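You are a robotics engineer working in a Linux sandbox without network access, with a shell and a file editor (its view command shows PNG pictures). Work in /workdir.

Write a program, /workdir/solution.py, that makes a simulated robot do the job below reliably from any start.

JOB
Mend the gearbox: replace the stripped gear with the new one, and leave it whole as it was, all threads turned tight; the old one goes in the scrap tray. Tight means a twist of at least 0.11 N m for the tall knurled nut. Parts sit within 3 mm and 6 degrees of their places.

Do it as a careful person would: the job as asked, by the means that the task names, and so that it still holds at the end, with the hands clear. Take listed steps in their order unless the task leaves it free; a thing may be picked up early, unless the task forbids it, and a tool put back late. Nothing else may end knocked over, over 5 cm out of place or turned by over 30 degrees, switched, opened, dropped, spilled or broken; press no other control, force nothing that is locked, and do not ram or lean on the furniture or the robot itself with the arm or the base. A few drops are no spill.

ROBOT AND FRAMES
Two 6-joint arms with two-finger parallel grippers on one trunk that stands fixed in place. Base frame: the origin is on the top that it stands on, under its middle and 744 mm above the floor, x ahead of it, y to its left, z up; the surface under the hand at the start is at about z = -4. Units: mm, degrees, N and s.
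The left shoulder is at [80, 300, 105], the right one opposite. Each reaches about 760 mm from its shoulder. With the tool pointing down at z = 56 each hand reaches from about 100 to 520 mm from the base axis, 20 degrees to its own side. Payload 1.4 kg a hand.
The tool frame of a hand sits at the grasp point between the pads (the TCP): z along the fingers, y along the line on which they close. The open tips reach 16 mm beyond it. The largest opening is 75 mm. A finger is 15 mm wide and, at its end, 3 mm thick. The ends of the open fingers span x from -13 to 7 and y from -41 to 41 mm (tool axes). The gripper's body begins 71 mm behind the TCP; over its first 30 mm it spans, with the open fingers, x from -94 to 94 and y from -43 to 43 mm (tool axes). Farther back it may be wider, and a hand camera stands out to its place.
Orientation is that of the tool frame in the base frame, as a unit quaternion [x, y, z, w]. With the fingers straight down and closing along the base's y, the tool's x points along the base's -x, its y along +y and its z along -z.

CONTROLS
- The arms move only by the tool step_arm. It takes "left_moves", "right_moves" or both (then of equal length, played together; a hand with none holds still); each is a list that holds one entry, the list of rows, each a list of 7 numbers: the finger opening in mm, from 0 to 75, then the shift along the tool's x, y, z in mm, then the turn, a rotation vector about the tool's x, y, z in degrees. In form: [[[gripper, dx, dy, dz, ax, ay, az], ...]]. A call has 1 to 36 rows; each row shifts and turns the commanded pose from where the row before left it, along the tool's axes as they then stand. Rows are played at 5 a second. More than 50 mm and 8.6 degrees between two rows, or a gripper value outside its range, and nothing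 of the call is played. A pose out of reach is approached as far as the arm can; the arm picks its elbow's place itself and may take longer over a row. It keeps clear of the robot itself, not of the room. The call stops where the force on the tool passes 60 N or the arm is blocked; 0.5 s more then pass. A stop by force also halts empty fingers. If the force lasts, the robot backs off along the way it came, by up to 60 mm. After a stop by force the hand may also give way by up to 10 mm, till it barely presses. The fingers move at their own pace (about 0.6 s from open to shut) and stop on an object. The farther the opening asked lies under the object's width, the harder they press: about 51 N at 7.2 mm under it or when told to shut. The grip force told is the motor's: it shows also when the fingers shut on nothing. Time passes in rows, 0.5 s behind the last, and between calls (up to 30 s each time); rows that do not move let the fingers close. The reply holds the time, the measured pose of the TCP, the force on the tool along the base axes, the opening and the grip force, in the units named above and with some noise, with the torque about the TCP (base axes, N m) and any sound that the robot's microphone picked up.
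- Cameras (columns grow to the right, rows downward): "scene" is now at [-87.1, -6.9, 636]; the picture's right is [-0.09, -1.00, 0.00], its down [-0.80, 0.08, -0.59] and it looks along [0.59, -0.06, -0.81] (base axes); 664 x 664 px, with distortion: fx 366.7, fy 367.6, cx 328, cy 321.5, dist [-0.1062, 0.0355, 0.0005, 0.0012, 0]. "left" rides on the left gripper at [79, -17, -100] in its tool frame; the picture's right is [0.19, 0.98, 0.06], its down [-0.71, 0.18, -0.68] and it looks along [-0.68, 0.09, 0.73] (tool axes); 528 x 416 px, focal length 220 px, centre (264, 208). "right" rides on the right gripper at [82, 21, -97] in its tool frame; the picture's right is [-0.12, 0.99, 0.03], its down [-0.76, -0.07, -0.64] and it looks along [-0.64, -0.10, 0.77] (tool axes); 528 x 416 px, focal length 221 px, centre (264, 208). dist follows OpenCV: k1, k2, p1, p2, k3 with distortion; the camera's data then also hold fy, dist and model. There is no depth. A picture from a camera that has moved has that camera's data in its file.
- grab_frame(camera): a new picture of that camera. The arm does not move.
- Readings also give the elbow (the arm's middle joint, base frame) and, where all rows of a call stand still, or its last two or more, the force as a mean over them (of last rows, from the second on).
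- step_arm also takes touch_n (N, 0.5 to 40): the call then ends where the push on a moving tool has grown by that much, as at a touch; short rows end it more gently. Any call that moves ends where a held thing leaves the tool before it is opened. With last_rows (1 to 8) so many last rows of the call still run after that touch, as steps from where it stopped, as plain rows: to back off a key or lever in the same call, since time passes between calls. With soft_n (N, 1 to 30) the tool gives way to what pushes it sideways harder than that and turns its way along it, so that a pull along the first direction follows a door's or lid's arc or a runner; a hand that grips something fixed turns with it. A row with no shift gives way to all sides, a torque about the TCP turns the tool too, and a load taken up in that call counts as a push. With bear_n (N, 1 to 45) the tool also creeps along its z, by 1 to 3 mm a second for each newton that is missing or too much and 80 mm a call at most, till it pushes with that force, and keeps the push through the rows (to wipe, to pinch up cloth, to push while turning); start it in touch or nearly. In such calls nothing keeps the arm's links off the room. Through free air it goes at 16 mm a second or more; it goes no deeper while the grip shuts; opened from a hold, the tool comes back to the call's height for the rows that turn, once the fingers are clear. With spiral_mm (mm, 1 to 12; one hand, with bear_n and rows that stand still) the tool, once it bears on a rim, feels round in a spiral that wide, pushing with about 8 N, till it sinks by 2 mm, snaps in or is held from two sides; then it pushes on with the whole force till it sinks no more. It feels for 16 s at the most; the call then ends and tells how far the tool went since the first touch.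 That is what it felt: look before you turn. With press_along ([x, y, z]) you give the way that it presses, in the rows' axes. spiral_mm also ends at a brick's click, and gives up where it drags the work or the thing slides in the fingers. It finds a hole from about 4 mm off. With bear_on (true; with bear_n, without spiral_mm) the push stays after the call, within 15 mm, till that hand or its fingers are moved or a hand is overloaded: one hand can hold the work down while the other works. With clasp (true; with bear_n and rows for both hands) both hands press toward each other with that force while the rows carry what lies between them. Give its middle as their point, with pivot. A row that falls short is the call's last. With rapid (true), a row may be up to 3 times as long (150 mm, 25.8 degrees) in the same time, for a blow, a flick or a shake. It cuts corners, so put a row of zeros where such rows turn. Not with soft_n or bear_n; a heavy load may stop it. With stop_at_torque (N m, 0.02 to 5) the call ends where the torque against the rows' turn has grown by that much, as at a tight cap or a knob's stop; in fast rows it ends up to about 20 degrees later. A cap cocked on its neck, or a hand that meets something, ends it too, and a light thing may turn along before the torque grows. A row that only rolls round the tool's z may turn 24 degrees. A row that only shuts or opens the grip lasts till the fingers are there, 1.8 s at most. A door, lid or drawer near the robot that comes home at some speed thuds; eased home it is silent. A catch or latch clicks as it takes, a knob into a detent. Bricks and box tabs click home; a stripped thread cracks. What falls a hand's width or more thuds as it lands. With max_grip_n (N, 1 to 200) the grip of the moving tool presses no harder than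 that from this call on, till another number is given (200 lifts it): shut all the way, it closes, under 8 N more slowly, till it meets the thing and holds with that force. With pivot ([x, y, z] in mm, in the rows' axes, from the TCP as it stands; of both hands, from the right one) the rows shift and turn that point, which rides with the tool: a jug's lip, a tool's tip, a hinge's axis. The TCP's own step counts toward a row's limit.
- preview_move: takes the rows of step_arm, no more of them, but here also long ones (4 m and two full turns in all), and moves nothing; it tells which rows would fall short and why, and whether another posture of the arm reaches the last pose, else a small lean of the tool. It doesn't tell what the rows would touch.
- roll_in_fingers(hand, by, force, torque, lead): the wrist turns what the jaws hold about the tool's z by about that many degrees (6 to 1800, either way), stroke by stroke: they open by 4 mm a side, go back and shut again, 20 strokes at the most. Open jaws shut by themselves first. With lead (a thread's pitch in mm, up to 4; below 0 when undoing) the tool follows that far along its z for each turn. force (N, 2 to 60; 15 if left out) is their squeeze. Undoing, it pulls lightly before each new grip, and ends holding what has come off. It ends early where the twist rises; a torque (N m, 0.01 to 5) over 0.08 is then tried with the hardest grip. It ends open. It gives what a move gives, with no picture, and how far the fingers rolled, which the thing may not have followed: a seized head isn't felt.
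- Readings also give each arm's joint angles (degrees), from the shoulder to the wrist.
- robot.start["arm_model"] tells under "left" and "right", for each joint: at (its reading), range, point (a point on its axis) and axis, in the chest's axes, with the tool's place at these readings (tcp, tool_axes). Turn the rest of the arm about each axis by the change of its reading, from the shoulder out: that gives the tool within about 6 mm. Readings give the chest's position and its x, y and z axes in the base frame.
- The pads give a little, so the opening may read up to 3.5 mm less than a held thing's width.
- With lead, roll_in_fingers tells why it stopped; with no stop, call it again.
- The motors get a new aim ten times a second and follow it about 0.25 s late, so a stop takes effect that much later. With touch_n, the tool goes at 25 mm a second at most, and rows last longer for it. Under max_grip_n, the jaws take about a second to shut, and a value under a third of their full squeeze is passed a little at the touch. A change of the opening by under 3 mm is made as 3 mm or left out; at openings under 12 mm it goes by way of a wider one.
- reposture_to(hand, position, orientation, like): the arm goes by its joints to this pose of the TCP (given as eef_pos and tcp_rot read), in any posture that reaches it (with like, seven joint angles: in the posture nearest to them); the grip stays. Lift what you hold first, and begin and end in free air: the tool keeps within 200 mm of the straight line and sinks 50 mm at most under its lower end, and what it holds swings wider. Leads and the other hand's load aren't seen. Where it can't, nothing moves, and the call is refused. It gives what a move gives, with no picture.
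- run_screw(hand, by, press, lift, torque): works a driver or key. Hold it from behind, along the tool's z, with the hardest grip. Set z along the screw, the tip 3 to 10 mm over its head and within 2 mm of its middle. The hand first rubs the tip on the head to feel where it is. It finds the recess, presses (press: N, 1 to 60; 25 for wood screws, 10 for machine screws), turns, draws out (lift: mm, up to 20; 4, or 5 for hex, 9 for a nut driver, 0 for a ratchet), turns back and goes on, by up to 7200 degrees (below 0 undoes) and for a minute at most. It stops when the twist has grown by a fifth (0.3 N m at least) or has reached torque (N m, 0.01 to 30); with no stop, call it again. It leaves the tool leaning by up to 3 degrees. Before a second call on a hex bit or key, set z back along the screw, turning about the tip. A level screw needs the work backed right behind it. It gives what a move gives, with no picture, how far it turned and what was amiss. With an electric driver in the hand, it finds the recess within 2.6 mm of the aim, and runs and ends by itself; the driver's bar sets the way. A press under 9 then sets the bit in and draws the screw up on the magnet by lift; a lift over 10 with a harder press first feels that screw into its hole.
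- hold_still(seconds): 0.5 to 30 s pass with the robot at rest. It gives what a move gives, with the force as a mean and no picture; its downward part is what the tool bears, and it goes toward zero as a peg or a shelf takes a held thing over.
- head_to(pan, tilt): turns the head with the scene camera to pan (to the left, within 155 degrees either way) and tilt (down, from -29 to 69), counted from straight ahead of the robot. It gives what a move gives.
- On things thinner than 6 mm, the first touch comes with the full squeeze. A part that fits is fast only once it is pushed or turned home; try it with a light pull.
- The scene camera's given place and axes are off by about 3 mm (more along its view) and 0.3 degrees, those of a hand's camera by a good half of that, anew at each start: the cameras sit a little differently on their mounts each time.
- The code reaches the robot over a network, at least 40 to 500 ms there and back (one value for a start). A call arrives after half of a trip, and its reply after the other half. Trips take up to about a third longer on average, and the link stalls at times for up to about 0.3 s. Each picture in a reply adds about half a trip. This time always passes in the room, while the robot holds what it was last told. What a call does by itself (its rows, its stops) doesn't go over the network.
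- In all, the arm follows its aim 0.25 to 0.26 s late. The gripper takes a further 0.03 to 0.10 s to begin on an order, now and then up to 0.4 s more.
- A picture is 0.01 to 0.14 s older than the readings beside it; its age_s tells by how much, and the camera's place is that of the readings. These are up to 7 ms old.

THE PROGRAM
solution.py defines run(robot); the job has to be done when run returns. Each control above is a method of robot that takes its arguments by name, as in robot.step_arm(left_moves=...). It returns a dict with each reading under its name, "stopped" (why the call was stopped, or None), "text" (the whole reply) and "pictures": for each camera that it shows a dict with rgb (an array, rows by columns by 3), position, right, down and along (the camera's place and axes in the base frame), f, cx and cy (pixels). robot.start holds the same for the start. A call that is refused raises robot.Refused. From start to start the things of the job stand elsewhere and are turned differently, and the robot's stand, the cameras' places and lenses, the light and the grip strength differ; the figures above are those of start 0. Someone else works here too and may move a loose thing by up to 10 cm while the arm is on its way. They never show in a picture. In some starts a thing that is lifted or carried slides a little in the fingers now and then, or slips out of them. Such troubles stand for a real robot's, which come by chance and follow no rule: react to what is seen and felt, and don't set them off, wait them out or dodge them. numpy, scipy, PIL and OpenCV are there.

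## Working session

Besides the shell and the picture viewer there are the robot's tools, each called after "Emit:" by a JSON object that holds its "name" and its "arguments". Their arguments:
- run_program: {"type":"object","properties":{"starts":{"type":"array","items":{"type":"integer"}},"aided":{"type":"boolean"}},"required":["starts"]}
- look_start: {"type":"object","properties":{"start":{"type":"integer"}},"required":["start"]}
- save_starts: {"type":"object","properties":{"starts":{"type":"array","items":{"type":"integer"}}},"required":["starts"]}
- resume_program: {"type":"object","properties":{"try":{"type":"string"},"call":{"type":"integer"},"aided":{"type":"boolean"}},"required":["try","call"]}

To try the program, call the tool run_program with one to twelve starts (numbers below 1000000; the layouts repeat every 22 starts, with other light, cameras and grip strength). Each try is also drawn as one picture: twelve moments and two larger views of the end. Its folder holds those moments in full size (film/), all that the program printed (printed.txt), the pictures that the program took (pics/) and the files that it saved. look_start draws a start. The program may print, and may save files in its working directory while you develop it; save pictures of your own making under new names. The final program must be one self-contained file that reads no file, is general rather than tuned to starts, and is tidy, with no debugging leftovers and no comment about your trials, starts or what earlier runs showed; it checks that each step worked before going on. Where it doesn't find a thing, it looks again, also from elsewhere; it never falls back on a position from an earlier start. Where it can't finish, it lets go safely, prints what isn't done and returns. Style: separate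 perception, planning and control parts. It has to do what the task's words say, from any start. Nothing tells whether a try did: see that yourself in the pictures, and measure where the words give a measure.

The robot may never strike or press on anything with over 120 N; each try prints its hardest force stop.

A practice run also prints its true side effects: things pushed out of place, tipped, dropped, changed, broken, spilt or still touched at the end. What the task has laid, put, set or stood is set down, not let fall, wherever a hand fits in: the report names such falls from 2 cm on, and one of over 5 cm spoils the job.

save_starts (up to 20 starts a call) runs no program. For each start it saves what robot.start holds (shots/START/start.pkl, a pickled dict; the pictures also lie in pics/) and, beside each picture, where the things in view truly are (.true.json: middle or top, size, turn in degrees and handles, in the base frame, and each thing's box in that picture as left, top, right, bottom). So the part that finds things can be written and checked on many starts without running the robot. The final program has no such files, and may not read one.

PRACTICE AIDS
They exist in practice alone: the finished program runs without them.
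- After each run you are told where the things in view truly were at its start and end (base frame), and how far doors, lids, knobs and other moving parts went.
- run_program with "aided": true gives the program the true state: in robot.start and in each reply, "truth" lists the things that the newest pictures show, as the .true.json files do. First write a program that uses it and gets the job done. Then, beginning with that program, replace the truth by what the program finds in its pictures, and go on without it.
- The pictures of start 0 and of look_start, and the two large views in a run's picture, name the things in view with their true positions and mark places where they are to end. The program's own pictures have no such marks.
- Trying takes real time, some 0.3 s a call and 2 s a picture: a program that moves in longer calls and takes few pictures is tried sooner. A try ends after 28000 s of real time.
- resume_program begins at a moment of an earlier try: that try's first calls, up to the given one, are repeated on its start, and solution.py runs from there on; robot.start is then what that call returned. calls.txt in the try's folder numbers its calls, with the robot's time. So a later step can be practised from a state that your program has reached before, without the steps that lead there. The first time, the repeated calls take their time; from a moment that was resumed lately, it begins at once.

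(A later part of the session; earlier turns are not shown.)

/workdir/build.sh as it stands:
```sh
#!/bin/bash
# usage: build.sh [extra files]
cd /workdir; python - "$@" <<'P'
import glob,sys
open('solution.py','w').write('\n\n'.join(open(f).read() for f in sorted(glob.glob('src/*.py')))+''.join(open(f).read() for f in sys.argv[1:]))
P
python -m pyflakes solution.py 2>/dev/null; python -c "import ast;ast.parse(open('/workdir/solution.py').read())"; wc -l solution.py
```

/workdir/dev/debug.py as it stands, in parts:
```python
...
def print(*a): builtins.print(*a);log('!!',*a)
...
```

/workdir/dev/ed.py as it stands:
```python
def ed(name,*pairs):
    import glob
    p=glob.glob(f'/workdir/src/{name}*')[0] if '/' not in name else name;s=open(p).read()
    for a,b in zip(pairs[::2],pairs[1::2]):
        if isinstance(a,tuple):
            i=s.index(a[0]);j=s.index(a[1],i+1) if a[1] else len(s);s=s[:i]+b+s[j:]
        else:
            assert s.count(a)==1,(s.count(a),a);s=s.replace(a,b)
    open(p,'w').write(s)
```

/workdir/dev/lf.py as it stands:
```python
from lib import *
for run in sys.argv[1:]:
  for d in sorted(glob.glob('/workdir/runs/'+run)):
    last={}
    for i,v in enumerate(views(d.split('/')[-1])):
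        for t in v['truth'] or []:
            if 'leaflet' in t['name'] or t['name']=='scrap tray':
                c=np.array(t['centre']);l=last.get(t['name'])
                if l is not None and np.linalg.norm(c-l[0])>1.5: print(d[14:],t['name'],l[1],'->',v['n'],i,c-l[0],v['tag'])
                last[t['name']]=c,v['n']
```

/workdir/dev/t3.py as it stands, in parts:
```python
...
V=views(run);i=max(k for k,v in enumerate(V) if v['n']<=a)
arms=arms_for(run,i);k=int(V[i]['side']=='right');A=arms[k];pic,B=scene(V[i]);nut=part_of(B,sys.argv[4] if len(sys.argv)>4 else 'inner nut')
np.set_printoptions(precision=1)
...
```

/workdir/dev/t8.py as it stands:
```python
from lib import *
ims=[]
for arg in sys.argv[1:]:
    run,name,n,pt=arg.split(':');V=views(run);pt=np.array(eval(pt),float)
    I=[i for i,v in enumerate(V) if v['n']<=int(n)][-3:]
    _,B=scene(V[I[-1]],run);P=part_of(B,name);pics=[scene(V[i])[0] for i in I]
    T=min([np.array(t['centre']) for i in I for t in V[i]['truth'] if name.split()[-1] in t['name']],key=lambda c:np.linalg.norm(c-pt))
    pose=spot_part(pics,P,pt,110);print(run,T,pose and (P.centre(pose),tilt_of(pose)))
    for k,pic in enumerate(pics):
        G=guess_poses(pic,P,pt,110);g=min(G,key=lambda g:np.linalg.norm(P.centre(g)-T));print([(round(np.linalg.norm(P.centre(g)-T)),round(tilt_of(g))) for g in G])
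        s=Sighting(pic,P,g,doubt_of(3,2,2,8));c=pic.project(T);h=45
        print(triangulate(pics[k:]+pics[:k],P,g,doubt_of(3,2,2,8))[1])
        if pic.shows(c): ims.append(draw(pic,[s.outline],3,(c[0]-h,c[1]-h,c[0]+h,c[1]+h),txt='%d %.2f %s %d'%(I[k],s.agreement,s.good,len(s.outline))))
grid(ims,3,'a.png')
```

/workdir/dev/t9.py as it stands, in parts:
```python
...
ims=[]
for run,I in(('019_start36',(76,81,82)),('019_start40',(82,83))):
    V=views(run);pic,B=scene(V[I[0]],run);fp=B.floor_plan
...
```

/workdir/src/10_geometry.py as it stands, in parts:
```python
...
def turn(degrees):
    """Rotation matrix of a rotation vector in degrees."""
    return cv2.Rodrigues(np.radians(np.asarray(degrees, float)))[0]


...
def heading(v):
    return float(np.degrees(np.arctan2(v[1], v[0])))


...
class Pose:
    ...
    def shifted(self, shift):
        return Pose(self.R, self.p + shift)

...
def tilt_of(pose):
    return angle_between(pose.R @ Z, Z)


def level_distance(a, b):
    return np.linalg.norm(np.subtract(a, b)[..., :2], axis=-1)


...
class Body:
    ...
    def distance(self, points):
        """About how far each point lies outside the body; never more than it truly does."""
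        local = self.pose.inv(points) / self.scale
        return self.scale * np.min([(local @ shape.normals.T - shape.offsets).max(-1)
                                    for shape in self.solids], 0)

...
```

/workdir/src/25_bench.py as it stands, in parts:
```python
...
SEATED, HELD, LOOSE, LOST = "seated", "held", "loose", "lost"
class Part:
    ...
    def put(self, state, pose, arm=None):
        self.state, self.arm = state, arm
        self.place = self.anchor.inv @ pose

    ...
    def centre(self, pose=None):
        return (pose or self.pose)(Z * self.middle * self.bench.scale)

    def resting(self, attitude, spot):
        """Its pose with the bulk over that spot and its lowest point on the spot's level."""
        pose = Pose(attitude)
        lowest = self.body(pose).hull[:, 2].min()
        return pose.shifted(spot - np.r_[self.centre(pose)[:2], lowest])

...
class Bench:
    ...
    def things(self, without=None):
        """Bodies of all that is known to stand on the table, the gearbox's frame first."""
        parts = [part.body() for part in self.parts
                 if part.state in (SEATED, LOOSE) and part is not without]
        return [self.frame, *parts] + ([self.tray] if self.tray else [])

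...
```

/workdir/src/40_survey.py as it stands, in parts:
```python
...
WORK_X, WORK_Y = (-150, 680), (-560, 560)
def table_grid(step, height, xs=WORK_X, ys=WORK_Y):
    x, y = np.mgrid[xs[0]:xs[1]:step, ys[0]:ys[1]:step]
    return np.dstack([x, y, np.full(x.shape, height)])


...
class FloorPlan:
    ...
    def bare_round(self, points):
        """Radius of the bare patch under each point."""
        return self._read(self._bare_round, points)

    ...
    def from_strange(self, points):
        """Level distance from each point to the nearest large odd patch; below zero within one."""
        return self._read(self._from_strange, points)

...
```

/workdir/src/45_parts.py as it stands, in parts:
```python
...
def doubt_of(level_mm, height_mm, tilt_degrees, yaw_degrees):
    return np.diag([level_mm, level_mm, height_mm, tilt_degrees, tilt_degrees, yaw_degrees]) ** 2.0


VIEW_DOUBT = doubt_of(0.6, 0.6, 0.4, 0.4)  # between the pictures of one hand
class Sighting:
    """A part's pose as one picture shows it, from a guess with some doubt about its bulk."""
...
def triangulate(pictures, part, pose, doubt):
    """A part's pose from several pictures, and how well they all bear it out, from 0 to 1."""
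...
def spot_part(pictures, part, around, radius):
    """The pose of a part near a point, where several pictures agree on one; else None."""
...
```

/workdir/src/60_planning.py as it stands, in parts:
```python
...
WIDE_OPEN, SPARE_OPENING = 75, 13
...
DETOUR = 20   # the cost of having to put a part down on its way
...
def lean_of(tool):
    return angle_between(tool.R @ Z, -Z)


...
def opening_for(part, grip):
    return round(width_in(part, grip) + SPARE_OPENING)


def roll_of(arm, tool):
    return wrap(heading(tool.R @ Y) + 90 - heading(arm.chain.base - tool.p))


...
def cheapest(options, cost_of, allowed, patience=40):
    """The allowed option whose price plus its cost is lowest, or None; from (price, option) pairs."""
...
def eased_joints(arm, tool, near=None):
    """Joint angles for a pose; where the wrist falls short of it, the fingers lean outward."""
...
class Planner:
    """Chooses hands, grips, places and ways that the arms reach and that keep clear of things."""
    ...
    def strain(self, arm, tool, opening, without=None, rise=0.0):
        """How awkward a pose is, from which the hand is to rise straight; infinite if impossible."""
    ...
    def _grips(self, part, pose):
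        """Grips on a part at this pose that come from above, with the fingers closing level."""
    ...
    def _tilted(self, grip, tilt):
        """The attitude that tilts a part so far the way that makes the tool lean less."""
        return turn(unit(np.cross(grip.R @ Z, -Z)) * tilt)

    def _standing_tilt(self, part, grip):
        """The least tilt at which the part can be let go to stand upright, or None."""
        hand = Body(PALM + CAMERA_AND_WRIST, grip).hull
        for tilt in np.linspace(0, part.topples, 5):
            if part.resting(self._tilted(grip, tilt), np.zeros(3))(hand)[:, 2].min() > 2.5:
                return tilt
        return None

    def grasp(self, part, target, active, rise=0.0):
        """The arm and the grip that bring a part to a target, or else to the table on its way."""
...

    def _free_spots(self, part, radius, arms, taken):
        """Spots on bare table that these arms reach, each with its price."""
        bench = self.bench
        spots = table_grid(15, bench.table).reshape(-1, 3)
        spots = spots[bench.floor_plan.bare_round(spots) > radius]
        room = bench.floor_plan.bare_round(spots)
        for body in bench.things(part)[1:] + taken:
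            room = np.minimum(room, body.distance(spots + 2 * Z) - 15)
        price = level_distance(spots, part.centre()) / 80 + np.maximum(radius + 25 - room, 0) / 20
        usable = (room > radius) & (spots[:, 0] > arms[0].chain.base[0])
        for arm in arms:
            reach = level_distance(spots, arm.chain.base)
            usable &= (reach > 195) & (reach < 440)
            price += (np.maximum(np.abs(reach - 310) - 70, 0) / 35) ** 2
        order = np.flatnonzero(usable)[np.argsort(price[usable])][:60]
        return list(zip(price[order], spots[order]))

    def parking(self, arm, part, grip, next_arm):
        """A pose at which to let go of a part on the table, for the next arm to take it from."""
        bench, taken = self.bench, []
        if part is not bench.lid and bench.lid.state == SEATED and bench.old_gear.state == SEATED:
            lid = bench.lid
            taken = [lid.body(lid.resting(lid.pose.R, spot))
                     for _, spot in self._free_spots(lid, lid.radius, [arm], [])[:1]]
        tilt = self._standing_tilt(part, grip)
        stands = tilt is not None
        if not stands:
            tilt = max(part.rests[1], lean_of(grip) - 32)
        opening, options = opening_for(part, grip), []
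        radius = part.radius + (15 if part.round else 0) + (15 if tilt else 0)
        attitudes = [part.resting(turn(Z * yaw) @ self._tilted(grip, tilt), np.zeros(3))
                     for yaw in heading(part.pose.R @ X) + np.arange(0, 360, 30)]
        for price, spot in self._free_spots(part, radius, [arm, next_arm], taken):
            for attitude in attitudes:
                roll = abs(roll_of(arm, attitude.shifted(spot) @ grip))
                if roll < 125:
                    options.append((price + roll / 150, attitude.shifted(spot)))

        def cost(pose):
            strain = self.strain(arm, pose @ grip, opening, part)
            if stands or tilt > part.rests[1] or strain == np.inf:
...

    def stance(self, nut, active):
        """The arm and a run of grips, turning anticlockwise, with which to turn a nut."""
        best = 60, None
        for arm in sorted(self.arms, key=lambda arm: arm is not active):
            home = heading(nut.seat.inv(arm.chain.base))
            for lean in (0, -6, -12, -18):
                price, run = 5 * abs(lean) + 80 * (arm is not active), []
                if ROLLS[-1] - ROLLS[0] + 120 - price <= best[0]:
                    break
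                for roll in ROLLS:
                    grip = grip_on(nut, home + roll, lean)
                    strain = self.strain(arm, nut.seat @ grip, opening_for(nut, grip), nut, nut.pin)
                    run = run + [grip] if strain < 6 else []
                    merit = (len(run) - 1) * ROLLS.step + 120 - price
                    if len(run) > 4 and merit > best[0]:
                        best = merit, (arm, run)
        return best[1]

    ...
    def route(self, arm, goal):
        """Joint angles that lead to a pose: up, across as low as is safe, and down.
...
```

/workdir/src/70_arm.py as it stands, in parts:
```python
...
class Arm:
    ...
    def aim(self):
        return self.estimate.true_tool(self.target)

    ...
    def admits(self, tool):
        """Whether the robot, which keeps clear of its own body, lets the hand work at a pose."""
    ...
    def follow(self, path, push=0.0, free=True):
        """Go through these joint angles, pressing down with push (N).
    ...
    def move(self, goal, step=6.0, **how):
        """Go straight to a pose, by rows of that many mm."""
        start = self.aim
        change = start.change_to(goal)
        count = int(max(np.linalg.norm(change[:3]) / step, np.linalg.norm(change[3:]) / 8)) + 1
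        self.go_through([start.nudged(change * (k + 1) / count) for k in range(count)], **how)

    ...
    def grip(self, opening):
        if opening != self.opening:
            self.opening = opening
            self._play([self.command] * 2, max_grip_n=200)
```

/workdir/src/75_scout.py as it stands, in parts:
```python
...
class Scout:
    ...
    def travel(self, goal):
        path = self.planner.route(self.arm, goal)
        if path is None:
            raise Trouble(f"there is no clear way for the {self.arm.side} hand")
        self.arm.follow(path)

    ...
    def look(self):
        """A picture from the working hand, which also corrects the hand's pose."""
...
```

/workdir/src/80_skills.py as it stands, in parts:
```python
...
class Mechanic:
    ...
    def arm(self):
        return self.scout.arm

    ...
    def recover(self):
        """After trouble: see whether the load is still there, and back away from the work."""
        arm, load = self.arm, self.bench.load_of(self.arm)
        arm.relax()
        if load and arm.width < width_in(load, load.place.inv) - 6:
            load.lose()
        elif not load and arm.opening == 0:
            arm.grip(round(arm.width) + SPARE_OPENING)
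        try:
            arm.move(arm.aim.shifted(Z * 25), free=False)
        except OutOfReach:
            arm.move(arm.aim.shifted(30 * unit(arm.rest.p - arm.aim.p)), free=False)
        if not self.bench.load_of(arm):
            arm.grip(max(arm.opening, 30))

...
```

```bash
cd /workdir/dev && cat > e.py <<'E'
from ed import ed
ed('70','self.chain.base * [1, 1, 0] + [200, 0, 230]','self.chain.base * [1, 1.1, 0] + [200, 0, 230]')
ed('45','''VIEW_DOUBT = doubt_of(0.6, 0.6, 0.4, 0.4)  # between the pictures of one hand
''','''VIEW_DOUBT = doubt_of(0.6, 0.6, 0.4, 0.4)  # between the pictures of one hand
BORNE_OUT = 0.5  # the least mean agreement of several pictures with a pose
''','[(0.6, None)]','[(BORNE_OUT, None)]',
'for body in others[1:] + [bench.stand]) > 0:','for body in others + [bench.stand]) > -3:')
ed('75','if merit < 0.6:','if merit < BORNE_OUT:','if merit < 0.5:','if merit < BORNE_OUT:',
'''            self.travel(lookout)
            self.arm.grip(WIDE_OPEN)
            pictures.append(self.look())
''','''            path = self.planner.route(self.arm, lookout)
            if path:
                self.arm.follow(path)
                self.arm.grip(WIDE_OPEN)
                pictures.append(self.look())
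''')
E
python e.py; python t8.py "019_start37:inner nut:400:(111,-83,10)" 2>&1 | tail -8; grep -n "FAULT\|!!" ../runs/019_start37/log.txt | head -8
cat > t14.py <<'E'
from lib import *
run='019_start40';V=views(run)
for n in (257,335,457):
    I=[i for i,v in enumerate(V) if v['n']<=n][-8:]
    _,B=scene(V[I[-1]],run);P=part_of(B,'inner nut');pics=[scene(V[i])[0] for i in I]
    pose=spot_part(pics[:3],P,np.array([302,338,5.]),110);print(P.centre(pose))
    pose,m=triangulate(pics[3:],P,pose,doubt_of(2,2,4,4));print(m,[round(Sighting(p,P,pose,VIEW_DOUBT,tries=0).agreement,2) for p in pics[3:]],[round(Sighting(p,P,pose,doubt_of(2,2,2,2)).agreement,2) for p in pics[3:]],[V[i]['fix'] for i in I])
run='019_start42';V=views(run);i=len(V)-1;_,B=scene(V[i],run);arms=arms_for(run,i);pl=Planner(B,arms);L=B.lid
a,g=pl.grasp(L,L.seat,arms[0]);print(a.side,lean_of(g),pl._standing_tilt(L,g))
L.put(HELD,L.pose,a)
for a in arms:
  for radius in(75,60,45):
    sp=pl._free_spots(L,radius,[a,a],[]);ok=[]
    for pr,s in sp:
        for yaw in range(0,360,15):
            t=L.resting(turn(Z*yaw)@pl._tilted(g,68),s)@g
            if pl.strain(a,t,30,L)<np.inf: ok.append((tuple(s[:2]),round(roll_of(a,t))))
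    print(a.side,radius,len(sp),len(ok),ok[:6])
E
python t14.py
```

```text
019_start37 [134. -82.  10.] None
Traceback (most recent call last):
  File "/workdir/dev/t8.py", line 10, in <module>
    G=guess_poses(pic,P,pt,110);g=min(G,key=lambda g:np.linalg.norm(P.centre(g)-T));print([(round(np.linalg.norm(P.centre(g)-T)),round(tilt_of(g))) for g in G])
                                  ~~~^^^^^^^^^^^^^^^^^^^^^^^^^^^^^^^^^^^^^^^^^^^^^^
ValueError: min() iterable argument is empty
21: 100  171s    FAULT plan {np.int64(6), np.int64(7)} /workdir/runs/019_start37
119: 352  540s   FAULT drop inner nut held [-61.5 133.9  39.1] tilt 0 | true-est [-1.7  0.8  3.9] tilt 0 1 14
120: 355  543s   FAULT now inner nut held [-61.4 133.9  38.8] tilt 0 | true-est [ -1.7   0.8 -24.8] tilt 0
121: 355  543s  !! Trouble: the held thing left the tool.
154: 550  808s   !! The inner nut is tight, at 0.30 N m.
161: 561  823s   FAULT drop outer nut held [ 187.6 -114.1   52.3] tilt 0 | true-est [-0.4  1.   0.7] tilt 0 2 10
162: 564  826s   FAULT now outer nut held [ 187.8 -114.3   54.9] tilt 0 | true-est [-10.   20.1 -46.9] tilt 90
163: 564  826s  !! Trouble: the held thing left the tool.
[302.79 337.22   2.21]
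0.5717431192660551 [0.65, 0.55, 0.59, 0.67, 0.4] [0.69, 0.77, 0.63, 0.69, 0.59] [True, True, False, False, False, True, False, False]
[302.28 338.5    2.29]
0.5758002038735983 [0.52, 0.63, 0.72, 0.6, 0.41] [0.57, 0.64, 0.68, 0.63, 0.52] [True, True, True, False, False, True, False, False]
[302.16 337.67   4.4 ]
0.5723343527013252 [0.52, 0.74, 0.5, 0.57, 0.52] [0.59, 0.74, 0.64, 0.71, 0.61] [True, True, False, False, False, True, False, False]
left 152.94790137538624 68.0
left 75 60 0 []
left 60 60 2 [((np.float64(120.0), np.float64(55.0)), 130), ((np.float64(105.0), np.float64(70.0)), 132)]
left 45 60 2 [((np.float64(120.0), np.float64(55.0)), 130), ((np.float64(105.0), np.float64(70.0)), 132)]
right 75 60 6 [((np.float64(135.0), np.float64(-50.0)), -127), ((np.float64(135.0), np.float64(-35.0)), -128), ((np.float64(135.0), np.float64(-65.0)), -125), ((np.float64(135.0), np.float64(-80.0)), -124), ((np.float64(120.0), np.float64(-80.0)), -127), ((np.float64(120.0), np.float64(-65.0)), -129)]
right 60 60 12 [((np.float64(135.0), np.float64(-50.0)), -127), ((np.float64(135.0), np.float64(-35.0)), -128), ((np.float64(135.0), np.float64(-65.0)), -125), ((np.float64(135.0), np.float64(-80.0)), -124), ((np.float64(150.0), np.float64(-35.0)), -125), ((np.float64(120.0), np.float64(-80.0)), -127)]
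right 45 60 11 [((np.float64(150.0), np.float64(-35.0)), -125), ((np.float64(135.0), np.float64(-35.0)), -128), ((np.float64(135.0), np.float64(-50.0)), -127), ((np.float64(150.0), np.float64(-50.0)), -124), ((np.float64(120.0), np.float64(-50.0)), -130), ((np.float64(165.0), np.float64(-20.0)), -124)]
```

```bash
cd /workdir/dev && cat > e.py <<'E'
from ed import ed
ed('60',('    def _free_spots(','    def stance('),'''    def _free_spots(self, part, radius, arms, taken):
        """Spots on bare table that these arms reach, each with its price, the best first."""
        bench, plan = self.bench, self.bench.floor_plan
        spots = table_grid(15, bench.table, (60, WORK_X[1]), (-270, 271)).reshape(-1, 3)
        spots = spots[plan.bare_round(spots) > radius]
        room = plan.bare_round(spots)
        for body in bench.things(part)[1:] + taken:
            room = np.minimum(room, body.distance(spots + 2 * Z) - 15)
        price = (level_distance(spots, part.centre()) / 80 + np.maximum(radius + 25 - room, 0) / 20
                 + np.maximum(120 - plan.from_strange(spots), 0) / 40)
        usable = room > radius
        for arm in arms:
            reach = level_distance(spots, arm.chain.base)
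            usable &= (reach > 195) & (reach < 440)
            price += (np.maximum(np.abs(reach - 310) - 70, 0) / 35) ** 2
        order = np.flatnonzero(usable)[np.argsort(price[usable])]
        return list(zip(price[order], spots[order]))

    def parking(self, arm, part, grip, next_arm):
        """A pose at which to let go of a part on the table, for the next arm to take it from."""
        lid, taken, opening = self.bench.lid, [], opening_for(part, grip)
        if part is not lid and lid.state == self.bench.old_gear.state == SEATED:
            taken = [lid.body(lid.resting(lid.pose.R, spot))
                     for _, spot in self._free_spots(lid, lid.radius, [arm], [])[:1]]

        def options(tilt, radius):
            attitudes = [part.resting(turn(Z * yaw) @ self._tilted(grip, tilt), np.zeros(3))
                         for yaw in heading(part.pose.R @ X) + np.arange(0, 360, 30)]
            spots = self._free_spots(part, radius, [arm, next_arm], taken)
            for (price, spot), attitude in product(spots[:60] + spots[60::3], attitudes):
                roll = abs(roll_of(arm, attitude.shifted(spot) @ grip))
                if roll < 125 + tilt / 4:
                    yield price + roll / 150, attitude.shifted(spot)

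        def cost(pose):
            strain, tilt = self.strain(arm, pose @ grip, opening, part), tilt_of(pose)
            if abs(tilt - part.rests[1]) > 0.5 or strain == np.inf:
                return strain
            return strain + min([DETOUR] + [
                self.strain(next_arm, pose @ other, opening, part)
                for other in self._grips(part, pose)
                if lean_of(other) < tilt - 26 and self._standing_tilt(part, other) is not None])

        standing, lying = self._standing_tilt(part, grip), max(part.rests[1], lean_of(grip) - 32)
        for tilt, spare in product([lying] if standing is None else [standing, lying], (15, 0)):
            radius = part.radius + spare * (part.round + bool(tilt))
            pose = cheapest(options(tilt, radius), cost, lambda pose: arm.admits(pose @ grip))
            if pose is not None:
                break
        return pose

''')
ed('80','''            arm.move(arm.aim.shifted(Z * 25), free=False)
''','''            rise = np.clip(self.bench.table + 150 - arm.aim.p[2], 0, 25)
            arm.move(arm.aim.shifted(Z * rise), free=False)
''')
E
python e.py; cat > t14.py <<'E'
from lib import *
import time
run='019_start42';V=views(run);i=len(V)-1;_,B=scene(V[i],run);arms=arms_for(run,i);pl=Planner(B,arms);L=B.lid
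a,g=pl.grasp(L,L.seat,arms[0]);print(a.side,lean_of(g),pl._standing_tilt(L,g))
a.target=a.joints=eased_joints(a,(L.pose@g).shifted(Z*14))
L.put(HELD,L.pose.shifted(Z*14),a);t=time.time();a.opening=0
p=pl.parking(a,L,g,a);print(p.p,tilt_of(p),roll_of(a,p@g),time.time()-t, pl.route(a,(p@g).shifted(16*Z)) is not None)
E
python t14.py;  python t8.py "019_start37:outer nut:580:(111,-83,10)" 2>&1 | tail -8;
```

```text
left 152.94790137538624 68.0
[122.91  67.33  48.66] 68.0 138.6460171116015 3.008575677871704 True
019_start37 [154. -72.   4.] (array([153.1, -70. ,   2.4]), 89.00931916594315)
[(3, 90), (3, 90), (2, 90), (72, 90), (73, 180), (77, 90), (129, 90), (86, 90), (86, 90)]
0.5975308641975309
[(2, 90), (2, 90), (4, 90), (127, 90), (123, 90), (79, 90), (15, 90), (103, 90), (103, 90)]
0.5919753086419753
[(2, 90), (2, 90), (2, 90), (138, 90), (138, 90), (89, 90), (141, 90), (133, 0), (135, 90)]
0.5475308641975308
```

```bash
cd /workdir && ./build.sh dev/debug.py
```

```text
2251 solution.py
```

Emit:
{"name": "run_program", "arguments": {"starts": [52,55,54,47,58,51,64,63,46,56,65,50], "aided": true}}

```text
start 52: the program ran to its end; ended at 1135 s after 905 calls; force stops 0; side effects: none; picture: runs/020_start52/film.png
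truly, at the start (base frame, mm): new gear middle [172.0, -117.0, 2.0], turned -82.0 degrees; gearbox lid middle [255.0, 15.0, 72.0], turned -94.0 degrees; tall knurled nut middle [258.0, 62.0, 75.0], turned -94.0 degrees; tall knurled nut middle [251.0, -31.0, 76.0], turned -153.0 degrees; scrap top [290.0, -179.0, -6.0], turned 18.0 degrees; scrap tray middle [290.0, -179.0, 4.0], turned 18.0 degrees; gearbox leaflet middle [522.0, -49.0, 118.0], turned -103.0 degrees
truly, at the end (base frame, mm): gearbox lid middle [254.0, 16.0, 72.0], turned -94.0 degrees; tall knurled nut middle [258.0, 62.0, 75.0], turned 43.0 degrees; tall knurled nut middle [251.0, -31.0, 75.0], turned 115.0 degrees; stripped gear middle [293.0, -176.0, 6.0], turned -102.0 degrees; scrap top [290.0, -179.0, -6.0], turned 18.0 degrees; scrap tray middle [290.0, -179.0, 4.0], turned 18.0 degrees; gearbox leaflet middle [522.0, -49.0, 118.0], turned -103.0 degrees
Trouble: the left hand stopped: stopped in row 11 (left hand): the held thing left the tool; the commanded pose is now the measured one.
The inner nut is tight, at 0.25 N m.
The outer nut is tight, at 0.33 N m.
The gearbox is mended.

start 55: the program ran to its end; ended at 836 s after 672 calls; force stops 0; side effects: none; picture: runs/020_start55/film.png
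truly, at the start (base frame, mm): new gear middle [209.0, 88.0, 10.0], turned 0.0 degrees; gearbox lid middle [332.0, 87.0, 79.0], turned -94.0 degrees; tall knurled nut middle [335.0, 134.0, 82.0], turned -94.0 degrees; tall knurled nut middle [329.0, 41.0, 84.0], turned 109.0 degrees; scrap top [330.0, -128.0, 2.0], turned -133.0 degrees; scrap tray middle [330.0, -128.0, 12.0], turned -133.0 degrees; gearbox leaflet middle [604.0, -26.0, 135.0], turned -88.0 degrees
truly, at the end (base frame, mm): gearbox lid middle [332.0, 87.0, 79.0], turned -94.0 degrees; tall knurled nut middle [335.0, 134.0, 82.0], turned -32.0 degrees; tall knurled nut middle [329.0, 41.0, 82.0], turned 134.0 degrees; stripped gear middle [331.0, -130.0, 14.0], turned -14.0 degrees; scrap top [330.0, -128.0, 2.0], turned -133.0 degrees; scrap tray middle [330.0, -128.0, 12.0], turned -133.0 degrees
The inner nut is tight, at 0.20 N m.
The outer nut is tight, at 0.25 N m.
The gearbox is mended.

start 54: the program ran to its end; ended at 980 s after 763 calls; force stops 0; side effects: none; picture: runs/020_start54/film.png
truly, at the start (base frame, mm): new gear middle [17.0, 136.0, 9.0], turned 69.0 degrees; gearbox lid middle [252.0, 134.0, 76.0], turned -85.0 degrees; tall knurled nut middle [248.0, 178.0, 79.0], turned -85.0 degrees; tall knurled nut middle [255.0, 89.0, 80.0], turned 108.0 degrees; scrap top [326.0, -26.0, 2.0], turned -100.0 degrees; gearbox leaflet middle [575.0, 90.0, 136.0], turned -87.0 degrees; scrap tray middle [326.0, -26.0, 12.0], turned -100.0 degrees
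truly, at the end (base frame, mm): gearbox lid middle [251.0, 134.0, 76.0], turned -85.0 degrees; tall knurled nut middle [248.0, 178.0, 79.0], turned -130.0 degrees; tall knurled nut middle [255.0, 89.0, 79.0], turned -62.0 degrees; stripped gear middle [326.0, -25.0, 13.0], turned -100.0 degrees; scrap top [326.0, -26.0, 2.0], turned -100.0 degrees; scrap tray middle [326.0, -26.0, 12.0], turned -100.0 degrees; gearbox leaflet middle [575.0, 90.0, 136.0], turned -87.0 degrees
Trouble: the new gear isn't to be found.
Trouble: there is no clear way for the left hand.
Trouble: there is no clear way for the left hand.
The inner nut is tight, at 0.61 N m.
The outer nut is tight, at 0.62 N m.
The gearbox is mended.

start 47: the program ran to its end; ended at 885 s after 651 calls; force stops 0; side effects: none; picture: runs/020_start47/film.png
truly, at the start (base frame, mm): new gear middle [88.0, -98.0, 4.0], turned -69.0 degrees; gearbox lid middle [301.0, 47.0, 74.0], turned -83.0 degrees; tall knurled nut middle [295.0, 93.0, 76.0], turned -83.0 degrees; tall knurled nut middle [306.0, 1.0, 76.0], turned -83.0 degrees; scrap top [388.0, -82.0, -4.0], turned -11.0 degrees; gearbox leaflet middle [526.0, 232.0, 125.0], turned -87.0 degrees; scrap tray middle [388.0, -82.0, 6.0], turned -11.0 degrees
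truly, at the end (base frame, mm): gearbox lid middle [300.0, 46.0, 74.0], turned -83.0 degrees; tall knurled nut middle [295.0, 93.0, 76.0], turned -154.0 degrees; tall knurled nut middle [306.0, 1.0, 76.0], turned 66.0 degrees; stripped gear middle [390.0, -83.0, 8.0], turned -1.0 degrees; scrap top [388.0, -82.0, -4.0], turned -11.0 degrees; gearbox leaflet middle [526.0, 232.0, 125.0], turned -87.0 degrees; scrap tray middle [388.0, -82.0, 6.0], turned -11.0 degrees
The inner nut is tight, at 0.29 N m.
The outer nut is tight, at 0.31 N m.
The gearbox is mended.

start 58: the program ran to its end; ended at 980 s after 662 calls; force stops 0; side effects: none; picture: runs/020_start58/film.png
truly, at the start (base frame, mm): new gear middle [103.0, -8.0, 7.0], turned 141.0 degrees; gearbox lid middle [212.0, 54.0, 76.0], turned -96.0 degrees; tall knurled nut middle [217.0, 99.0, 80.0], turned -14.0 degrees; tall knurled nut middle [208.0, 8.0, 80.0], turned 177.0 degrees; scrap top [271.0, -84.0, -1.0], turned 92.0 degrees; scrap tray middle [271.0, -84.0, 9.0], turned 92.0 degrees; gearbox leaflet middle [458.0, -70.0, 119.0], turned -98.0 degrees
truly, at the end (base frame, mm): gearbox lid middle [212.0, 55.0, 76.0], turned -96.0 degrees; tall knurled nut middle [217.0, 99.0, 79.0], turned -114.0 degrees; tall knurled nut middle [208.0, 8.0, 79.0], turned -81.0 degrees; stripped gear middle [273.0, -84.0, 11.0], turned -139.0 degrees; scrap top [271.0, -84.0, -1.0], turned 92.0 degrees; scrap tray middle [271.0, -84.0, 9.0], turned 92.0 degrees; gearbox leaflet middle [458.0, -70.0, 119.0], turned -98.0 degrees
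Trouble: no hand gets at the new gear.
The inner nut is tight, at 0.22 N m.
The outer nut is tight, at 0.22 N m.
The gearbox is mended.

start 51: the program ran to its end; ended at 1017 s after 708 calls; force stops 0; side effects: none; picture: runs/020_start51/film.png
truly, at the start (base frame, mm): new gear middle [367.0, 88.0, 5.0], turned 80.0 degrees; gearbox lid middle [269.0, 116.0, 76.0], turned -91.0 degrees; tall knurled nut middle [270.0, 163.0, 79.0], turned -91.0 degrees; tall knurled nut middle [267.0, 68.0, 79.0], turned -91.0 degrees; scrap top [369.0, -94.0, -3.0], turned -91.0 degrees; scrap tray middle [369.0, -94.0, 6.0], turned -91.0 degrees; gearbox leaflet middle [557.0, 73.0, 127.0], turned -98.0 degrees
truly, at the end (base frame, mm): gearbox lid middle [269.0, 116.0, 76.0], turned -92.0 degrees; tall knurled nut middle [270.0, 163.0, 79.0], turned -13.0 degrees; tall knurled nut middle [267.0, 68.0, 79.0], turned 152.0 degrees; stripped gear middle [371.0, -94.0, 8.0], turned 149.0 degrees; scrap top [369.0, -94.0, -3.0], turned -91.0 degrees; scrap tray middle [369.0, -94.0, 6.0], turned -91.0 degrees; gearbox leaflet middle [557.0, 73.0, 127.0], turned -98.0 degrees
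The inner nut is tight, at 0.45 N m.
The outer nut is tight, at 0.78 N m.
The gearbox is mended.

start 64: the program ran to its end; ended at 955 s after 740 calls; force stops 0; side effects: none; picture: runs/020_start64/film.png
truly, at the start (base frame, mm): new gear middle [414.0, 143.0, 7.0], turned -37.0 degrees; gearbox lid middle [314.0, 29.0, 78.0], turned -84.0 degrees; tall knurled nut middle [309.0, 76.0, 81.0], turned -84.0 degrees; tall knurled nut middle [319.0, -18.0, 81.0], turned -84.0 degrees; scrap top [434.0, -152.0, -1.0], turned -70.0 degrees; scrap tray middle [434.0, -152.0, 8.0], turned -70.0 degrees; gearbox leaflet middle [619.0, 103.0, 127.0], turned -79.0 degrees
truly, at the end (base frame, mm): gearbox lid middle [314.0, 28.0, 78.0], turned -84.0 degrees; tall knurled nut middle [309.0, 76.0, 81.0], turned -145.0 degrees; tall knurled nut middle [319.0, -18.0, 81.0], turned -132.0 degrees; stripped gear middle [433.0, -154.0, 11.0], turned 0.0 degrees; scrap top [434.0, -152.0, -1.0], turned -70.0 degrees; scrap tray middle [434.0, -152.0, 8.0], turned -70.0 degrees; gearbox leaflet middle [619.0, 103.0, 127.0], turned -79.0 degrees
Trouble: the lid isn't where it should be.
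The inner nut is tight, at 0.40 N m.
The outer nut is tight, at 0.70 N m.
The gearbox is mended.

start 63: the program ran to its end; ended at 787 s after 602 calls; force stops 0; side effects: none; picture: runs/020_start63/film.png
truly, at the start (base frame, mm): new gear middle [265.0, 194.0, 4.0], turned 51.0 degrees; gearbox lid middle [251.0, 45.0, 73.0], turned -129.0 degrees; tall knurled nut middle [280.0, 81.0, 77.0], turned -40.0 degrees; tall knurled nut middle [222.0, 10.0, 77.0], turned 72.0 degrees; scrap top [108.0, -126.0, -3.0], turned 82.0 degrees; scrap tray middle [108.0, -126.0, 7.0], turned 82.0 degrees; gearbox leaflet middle [491.0, -81.0, 128.0], turned -138.0 degrees
truly, at the end (base frame, mm): gearbox lid middle [251.0, 46.0, 73.0], turned -129.0 degrees; tall knurled nut middle [280.0, 81.0, 76.0], turned -150.0 degrees; tall knurled nut middle [222.0, 10.0, 76.0], turned 88.0 degrees; stripped gear middle [111.0, -128.0, 8.0], turned -77.0 degrees; scrap top [108.0, -126.0, -3.0], turned 82.0 degrees; scrap tray middle [108.0, -126.0, 7.0], turned 82.0 degrees; gearbox leaflet middle [491.0, -81.0, 128.0], turned -138.0 degrees
The inner nut is tight, at 0.61 N m.
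The outer nut is tight, at 0.36 N m.
The gearbox is mended.

start 46: the program ran to its end; ended at 1000 s after 777 calls; force stops 0; side effects: none; picture: runs/020_start46/film.png
truly, at the start (base frame, mm): new gear middle [136.0, -21.0, 2.0], turned -174.0 degrees; gearbox lid middle [228.0, 48.0, 72.0], turned -85.0 degrees; tall knurled nut middle [225.0, 94.0, 75.0], turned -85.0 degrees; tall knurled nut middle [232.0, 1.0, 75.0], turned -85.0 degrees; scrap top [335.0, -157.0, -5.0], turned -85.0 degrees; scrap tray middle [335.0, -157.0, 4.0], turned -85.0 degrees; gearbox leaflet middle [513.0, 88.0, 130.0], turned -92.0 degrees
truly, at the end (base frame, mm): gearbox lid middle [229.0, 49.0, 72.0], turned -85.0 degrees; tall knurled nut middle [225.0, 94.0, 75.0], turned 166.0 degrees; tall knurled nut middle [232.0, 1.0, 75.0], turned 179.0 degrees; stripped gear middle [338.0, -156.0, 6.0], turned -135.0 degrees; scrap top [335.0, -157.0, -5.0], turned -85.0 degrees; scrap tray middle [335.0, -157.0, 4.0], turned -85.0 degrees; gearbox leaflet middle [513.0, 88.0, 130.0], turned -92.0 degrees
The inner nut is tight, at 0.49 N m.
The outer nut is tight, at 0.68 N m.
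The gearbox is mended.

start 56: the program ran to its end; ended at 981 s after 693 calls; force stops 0; side effects: none; picture: runs/020_start56/film.png
truly, at the start (base frame, mm): new gear middle [155.0, -85.0, 7.0], turned -167.0 degrees; gearbox lid middle [321.0, 111.0, 75.0], turned -89.0 degrees; tall knurled nut middle [320.0, 157.0, 78.0], turned -89.0 degrees; tall knurled nut middle [321.0, 66.0, 78.0], turned 13.0 degrees; scrap top [418.0, -108.0, -1.0], turned -88.0 degrees; scrap tray middle [418.0, -108.0, 9.0], turned -88.0 degrees; gearbox leaflet middle [601.0, 163.0, 122.0], turned -84.0 degrees
truly, at the end (base frame, mm): gearbox lid middle [320.0, 112.0, 75.0], turned -89.0 degrees; tall knurled nut middle [320.0, 157.0, 78.0], turned -163.0 degrees; tall knurled nut middle [321.0, 66.0, 78.0], turned -94.0 degrees; stripped gear middle [421.0, -108.0, 11.0], turned -106.0 degrees; scrap top [418.0, -108.0, -1.0], turned -88.0 degrees; scrap tray middle [418.0, -108.0, 9.0], turned -88.0 degrees; gearbox leaflet middle [601.0, 163.0, 122.0], turned -84.0 degrees
The inner nut is tight, at 0.26 N m.
The outer nut is tight, at 0.23 N m.
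The gearbox is mended.

start 65: the program ran to its end; ended at 836 s after 637 calls; force stops 0; side effects: none; picture: runs/020_start65/film.png
truly, at the start (base frame, mm): new gear middle [230.0, -135.0, 2.0], turned -112.0 degrees; gearbox lid middle [280.0, 121.0, 69.0], turned -91.0 degrees; tall knurled nut middle [281.0, 166.0, 73.0], turned 14.0 degrees; tall knurled nut middle [280.0, 76.0, 73.0], turned 127.0 degrees; scrap top [318.0, -15.0, -6.0], turned 102.0 degrees; gearbox leaflet middle [518.0, 52.0, 117.0], turned -82.0 degrees; scrap tray middle [318.0, -15.0, 4.0], turned 102.0 degrees
truly, at the end (base frame, mm): gearbox lid middle [281.0, 120.0, 69.0], turned -91.0 degrees; tall knurled nut middle [281.0, 166.0, 72.0], turned -5.0 degrees; tall knurled nut middle [280.0, 76.0, 72.0], turned 166.0 degrees; stripped gear middle [319.0, -14.0, 6.0], turned -107.0 degrees; scrap top [318.0, -15.0, -6.0], turned 102.0 degrees; scrap tray middle [318.0, -15.0, 4.0], turned 102.0 degrees; gearbox leaflet middle [518.0, 52.0, 117.0], turned -82.0 degrees
The inner nut is tight, at 0.19 N m.
The outer nut is tight, at 0.21 N m.
The gearbox is mended.

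start 50: the program ran to its end; ended at 1028 s after 684 calls; force stops 0; side effects: none; picture: runs/020_start50/film.png
truly, at the start (base frame, mm): new gear middle [240.0, -34.0, 8.0], turned 72.0 degrees; gearbox lid middle [321.0, 46.0, 77.0], turned -87.0 degrees; tall knurled nut middle [319.0, 92.0, 80.0], turned -87.0 degrees; tall knurled nut middle [323.0, 0.0, 80.0], turned 19.0 degrees; scrap top [427.0, -179.0, 0.0], turned -93.0 degrees; scrap tray middle [427.0, -179.0, 9.0], turned -93.0 degrees; gearbox leaflet middle [577.0, 192.0, 131.0], turned -91.0 degrees
truly, at the end (base frame, mm): gearbox lid middle [321.0, 47.0, 77.0], turned -87.0 degrees; tall knurled nut middle [319.0, 92.0, 80.0], turned -109.0 degrees; tall knurled nut middle [323.0, 0.0, 80.0], turned -95.0 degrees; stripped gear middle [428.0, -181.0, 12.0], turned -112.0 degrees; scrap top [427.0, -179.0, 0.0], turned -93.0 degrees; scrap tray middle [427.0, -179.0, 9.0], turned -93.0 degrees; gearbox leaflet middle [577.0, 192.0, 131.0], turned -91.0 degrees
Trouble: the inner nut isn't where it should be.
The inner nut is tight, at 0.22 N m.
The outer nut is tight, at 0.24 N m.
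The gearbox is mended.
```

```bash
cd /workdir/dev && for s in 52 54 58 64 50; do echo == $s; grep -v "look \|sight" ../runs/020_start$s/log.txt | grep -B5 -A7 "Trouble" | cut -c1-200; done; python lf.py '020_*'
```

```text
== 52
 359  486s    grasp left lean 0 world 0 roll -4 at [375.2 240.4  -9.2] 
 361  491s    confirm inner nut moved [-0.6 -1.3  0.   0.1  0.   0. ] 
 369  502s   take inner nut held [-233.4  108.5   20.4] tilt 0 | true-est [ 0.6 -0.2  4.6] tilt 1 w 14.0 
 371  505s     > heard: thud
 371  505s     > stopped in row 11 (left hand): the held thing left the tool; the commanded pose is now the measured one
 371  505s  !! Trouble: the left hand stopped: stopped in row 11 (left hand): the held thing left the tool; the commanded pose is now the measured one.
 371  505s  recover
 374  508s  fit inner nut
 386  523s    look_round [248.8  14.4  90.2] 3 
 401  538s     look_round [265.7  82.5  63.4] 5 cpu 1.4
 401  538s    _measure inner nut lost [-150.2   82.5  131.3] tilt 0 | true-est [ -56.8   14.7 -123.3] tilt 90 cpu 1.5
 410  546s    look_round [178.3  79.6  20. ] 3 
 425  561s     look_round [260.7  83.1  68.6] 5 cpu 1.4
== 54
 161  208s   look_round [ 370. -130.    5.] 3 
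 170  217s   look_round [370.   0.   5.] 3 
 180  232s   look_round [370. 130.   5.] 3 
 195  248s    look_round [463.1 103.6  27.6] 5 cpu 2.2
 195  248s   _measure new gear lost [-10.2  -2.8  64.8] tilt 0 | true-est [   2.2 -279.3  -53.8] tilt 0 cpu 2.4
 195  248s  !! Trouble: the new gear isn't to be found.
 195  248s  recover
 208  269s   look_round [-31.8 120.5   5. ] 2 cpu 3.0
 217  283s    look_round [-32.8 120.3  19.3] 3 cpu 1.1
 217  283s   _measure new gear loose [  -5.8 -282.1   12.7] tilt 0 | true-est [-2.1  0.1 -1.7] tilt 0 cpu 1.4
 217  283s  find new gear loose [  -5.8 -282.1   12.7] tilt 0 | true-est [-2.1  0.1 -1.7] tilt 0 cpu 6.2
 217  283s  take_off outer nut
 217  283s    stance left 15 lean 0 
 217  283s  !! Trouble: there is no clear way for the left hand.
 217  283s  recover
 219  288s  take_off outer nut
 219  288s    stance left 15 lean 0 
 219  288s  !! Trouble: there is no clear way for the left hand.
 219  288s  recover
 221  292s  take_off outer nut
 221  292s    stance left 15 lean 0 
 265  375s   unscrew outer nut held [ 43.2  -0.9 103.3] tilt 0 | true-est [ 0.5 -0.6  3.7] tilt 1 w 13.8 cpu 2.5
 265  375s   park outer nut
 266  375s    parking [225.  30.  -5.] tilt 0 roll 11 
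 268  378s    check_hold outer nut held [105.3 -32.3  29. ] tilt 0 | true-est [-0.1 -0.7  3. ] tilt 1 place [-0.   0.  32.4] 
== 58
 221  374s    _let_go stripped gear loose [132.1  72.   21.7] tilt 0 | true-est [-1.5  2.7 -6.7] tilt 0 w 27.9 
 222  374s    confirm stripped gear moved [ 1.3  3.4 -0.2 -0.   0.   0. ] 
 222  374s   _stand stripped gear loose [128.6  73.   21.4] tilt 0 | true-est [ 2.   1.7 -6.4] tilt 0 w 27.9 
 222  374s  fit new gear
 222  374s    grasp None cpu 1.1
 222  374s  !! Trouble: no hand gets at the new gear.
 222  374s  recover
 225  380s  fit new gear
 237  400s    look_round [101.7  -4.9   5. ] 3 
 246  413s     look_round [97.6 -4.4 20.5] 3 cpu 1.0
 246  413s    _measure new gear loose [  71.6 -103.2   13. ] tilt 0 | true-est [ 1.2  0.9 -2. ] tilt 0 cpu 1.3
 246  413s   find new gear loose [  71.6 -103.2   13. ] tilt 0 | true-est [ 1.2  0.9 -2. ] tilt 0 cpu 5.9
 251  413s    grasp left lean 24 world 24 roll 21 at [97.4 -4.7 -3.6] 
== 64
 227  347s    parking [180. -15.  -5.] tilt 0 roll -14 
 229  350s    check_hold lid held [  30.5 -133.    29.3] tilt 0 | true-est [ 1.7 -0.1  0.7] tilt 0 place [ 0.4  0.  35.4] 
 234  356s     lower 8.3 
 237  360s     _let_go lid loose [  28.1 -130.1   22.1] tilt 0 | true-est [ 4.4 -1.  -7.1] tilt 0 w 25.0 
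 248  368s      look_round [180.8 -14.4  31.8] 3 
 248  368s  !! Trouble: the lid isn't where it should be.
 248  368s  recover
 250  372s  take_off lid
 261  387s    look_round [182.2 -18.    5. ] 3 
 270  401s     look_round [179.4 -17.8  23.2] 3 
 270  401s    _measure lid loose [  32.2 -131.8   14.3] tilt 0 | true-est [0.3 0.7 0.7] tilt 0 
 270  401s   find lid loose [  32.2 -131.8   14.3] tilt 0 | true-est [0.3 0.7 0.7] tilt 0 cpu 9.2
 270  401s  scrap stripped gear
== 50
 321  509s   _let_go lid loose [-0.5 -0.3 79.6] tilt 0 | true-est [-0.5  0.3  1.4] tilt 0 w 24.5 
 322  509s   confirm lid moved [-0.4  0.8  0.6  0.6  0.1  0.1] 
 322  509s  fit inner nut
 332  509s    grasp left lean 8 world 8 roll 95 at [314.8 270.1  -9.4] 
 344  530s     look_round [314.8 270.1  23.6] 3 
 344  530s  !! Trouble: the inner nut isn't where it should be.
 344  530s  recover
 346  534s  fit inner nut
 357  547s    look_round [327.8 272.8   5. ] 3 
 372  567s     look_round [319.2 267.8  21.8] 5 cpu 1.0
 372  567s    _measure inner nut loose [-221.2    3.1   13.1] tilt 0 | true-est [0.2 2.4 0.9] tilt 0 cpu 1.4
 372  567s   find inner nut loose [-221.2    3.1   13.1] tilt 0 | true-est [0.2 2.4 0.9] tilt 0 cpu 5.5
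 375  567s    grasp left lean 0 world 0 roll 90 at [318.6 266.7  -4.9] 
```

```bash
cd /workdir/dev && cat tq.py; python tq.py 020_start51 020_start54 020_start64 020_start65 020_start55 020_start46; grep -h "  > " ../runs/020*/log.txt | cut -c12- | sed 's/[0-9.-]\+/N/g' | sort | uniq -c | sort -rn | head -20
```

```text
import pickle,sys,numpy as np,glob
import cv2
runs=sys.argv[1:]
ims=[]
for r in runs:
    H=pickle.load(open(glob.glob(f'/workdir/runs/{r}/hist.pkl')[0],'rb'))
    im=np.full((150,1400,3),255,np.uint8);Y=lambda t:int(120-t*220)
    for t in(0,.11,.2,.3,.4): cv2.line(im,(0,Y(t)),(1400,Y(t)),(200,200,200) if t!=.11 else (0,200,0),1)
    x=0;last=None
    for h0,h in zip(H,H[1:]):
        if not h[1].startswith('tighten'): continue
        if h[1]!=last: x+=10;cv2.line(im,(x,0),(x,150),(0,0,0),1);last=h[1]
        k=int(np.abs(h[2][1][1]-h0[2][1][1]).max()>np.abs(h[2][0][1]-h0[2][0][1]).max()) if max(np.abs(h[2][j][1]-h0[2][j][1]).max() for j in(0,1))>0 else k
        q,t,w,tq=h[2][k];x+=3
        cv2.circle(im,(x,max(2,Y(tq[2]))),2,(0,0,255) if w<19 else (255,0,0),-1)
    cv2.putText(im,r,(1200,14),0,.5,(0,0,0),1);ims.append(im)
cv2.imwrite('a.png',np.vstack(ims))
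      1     > stopped in row N (left hand): the held thing left the tool; the commanded pose is now the measured one
      1     > heard: thud
```

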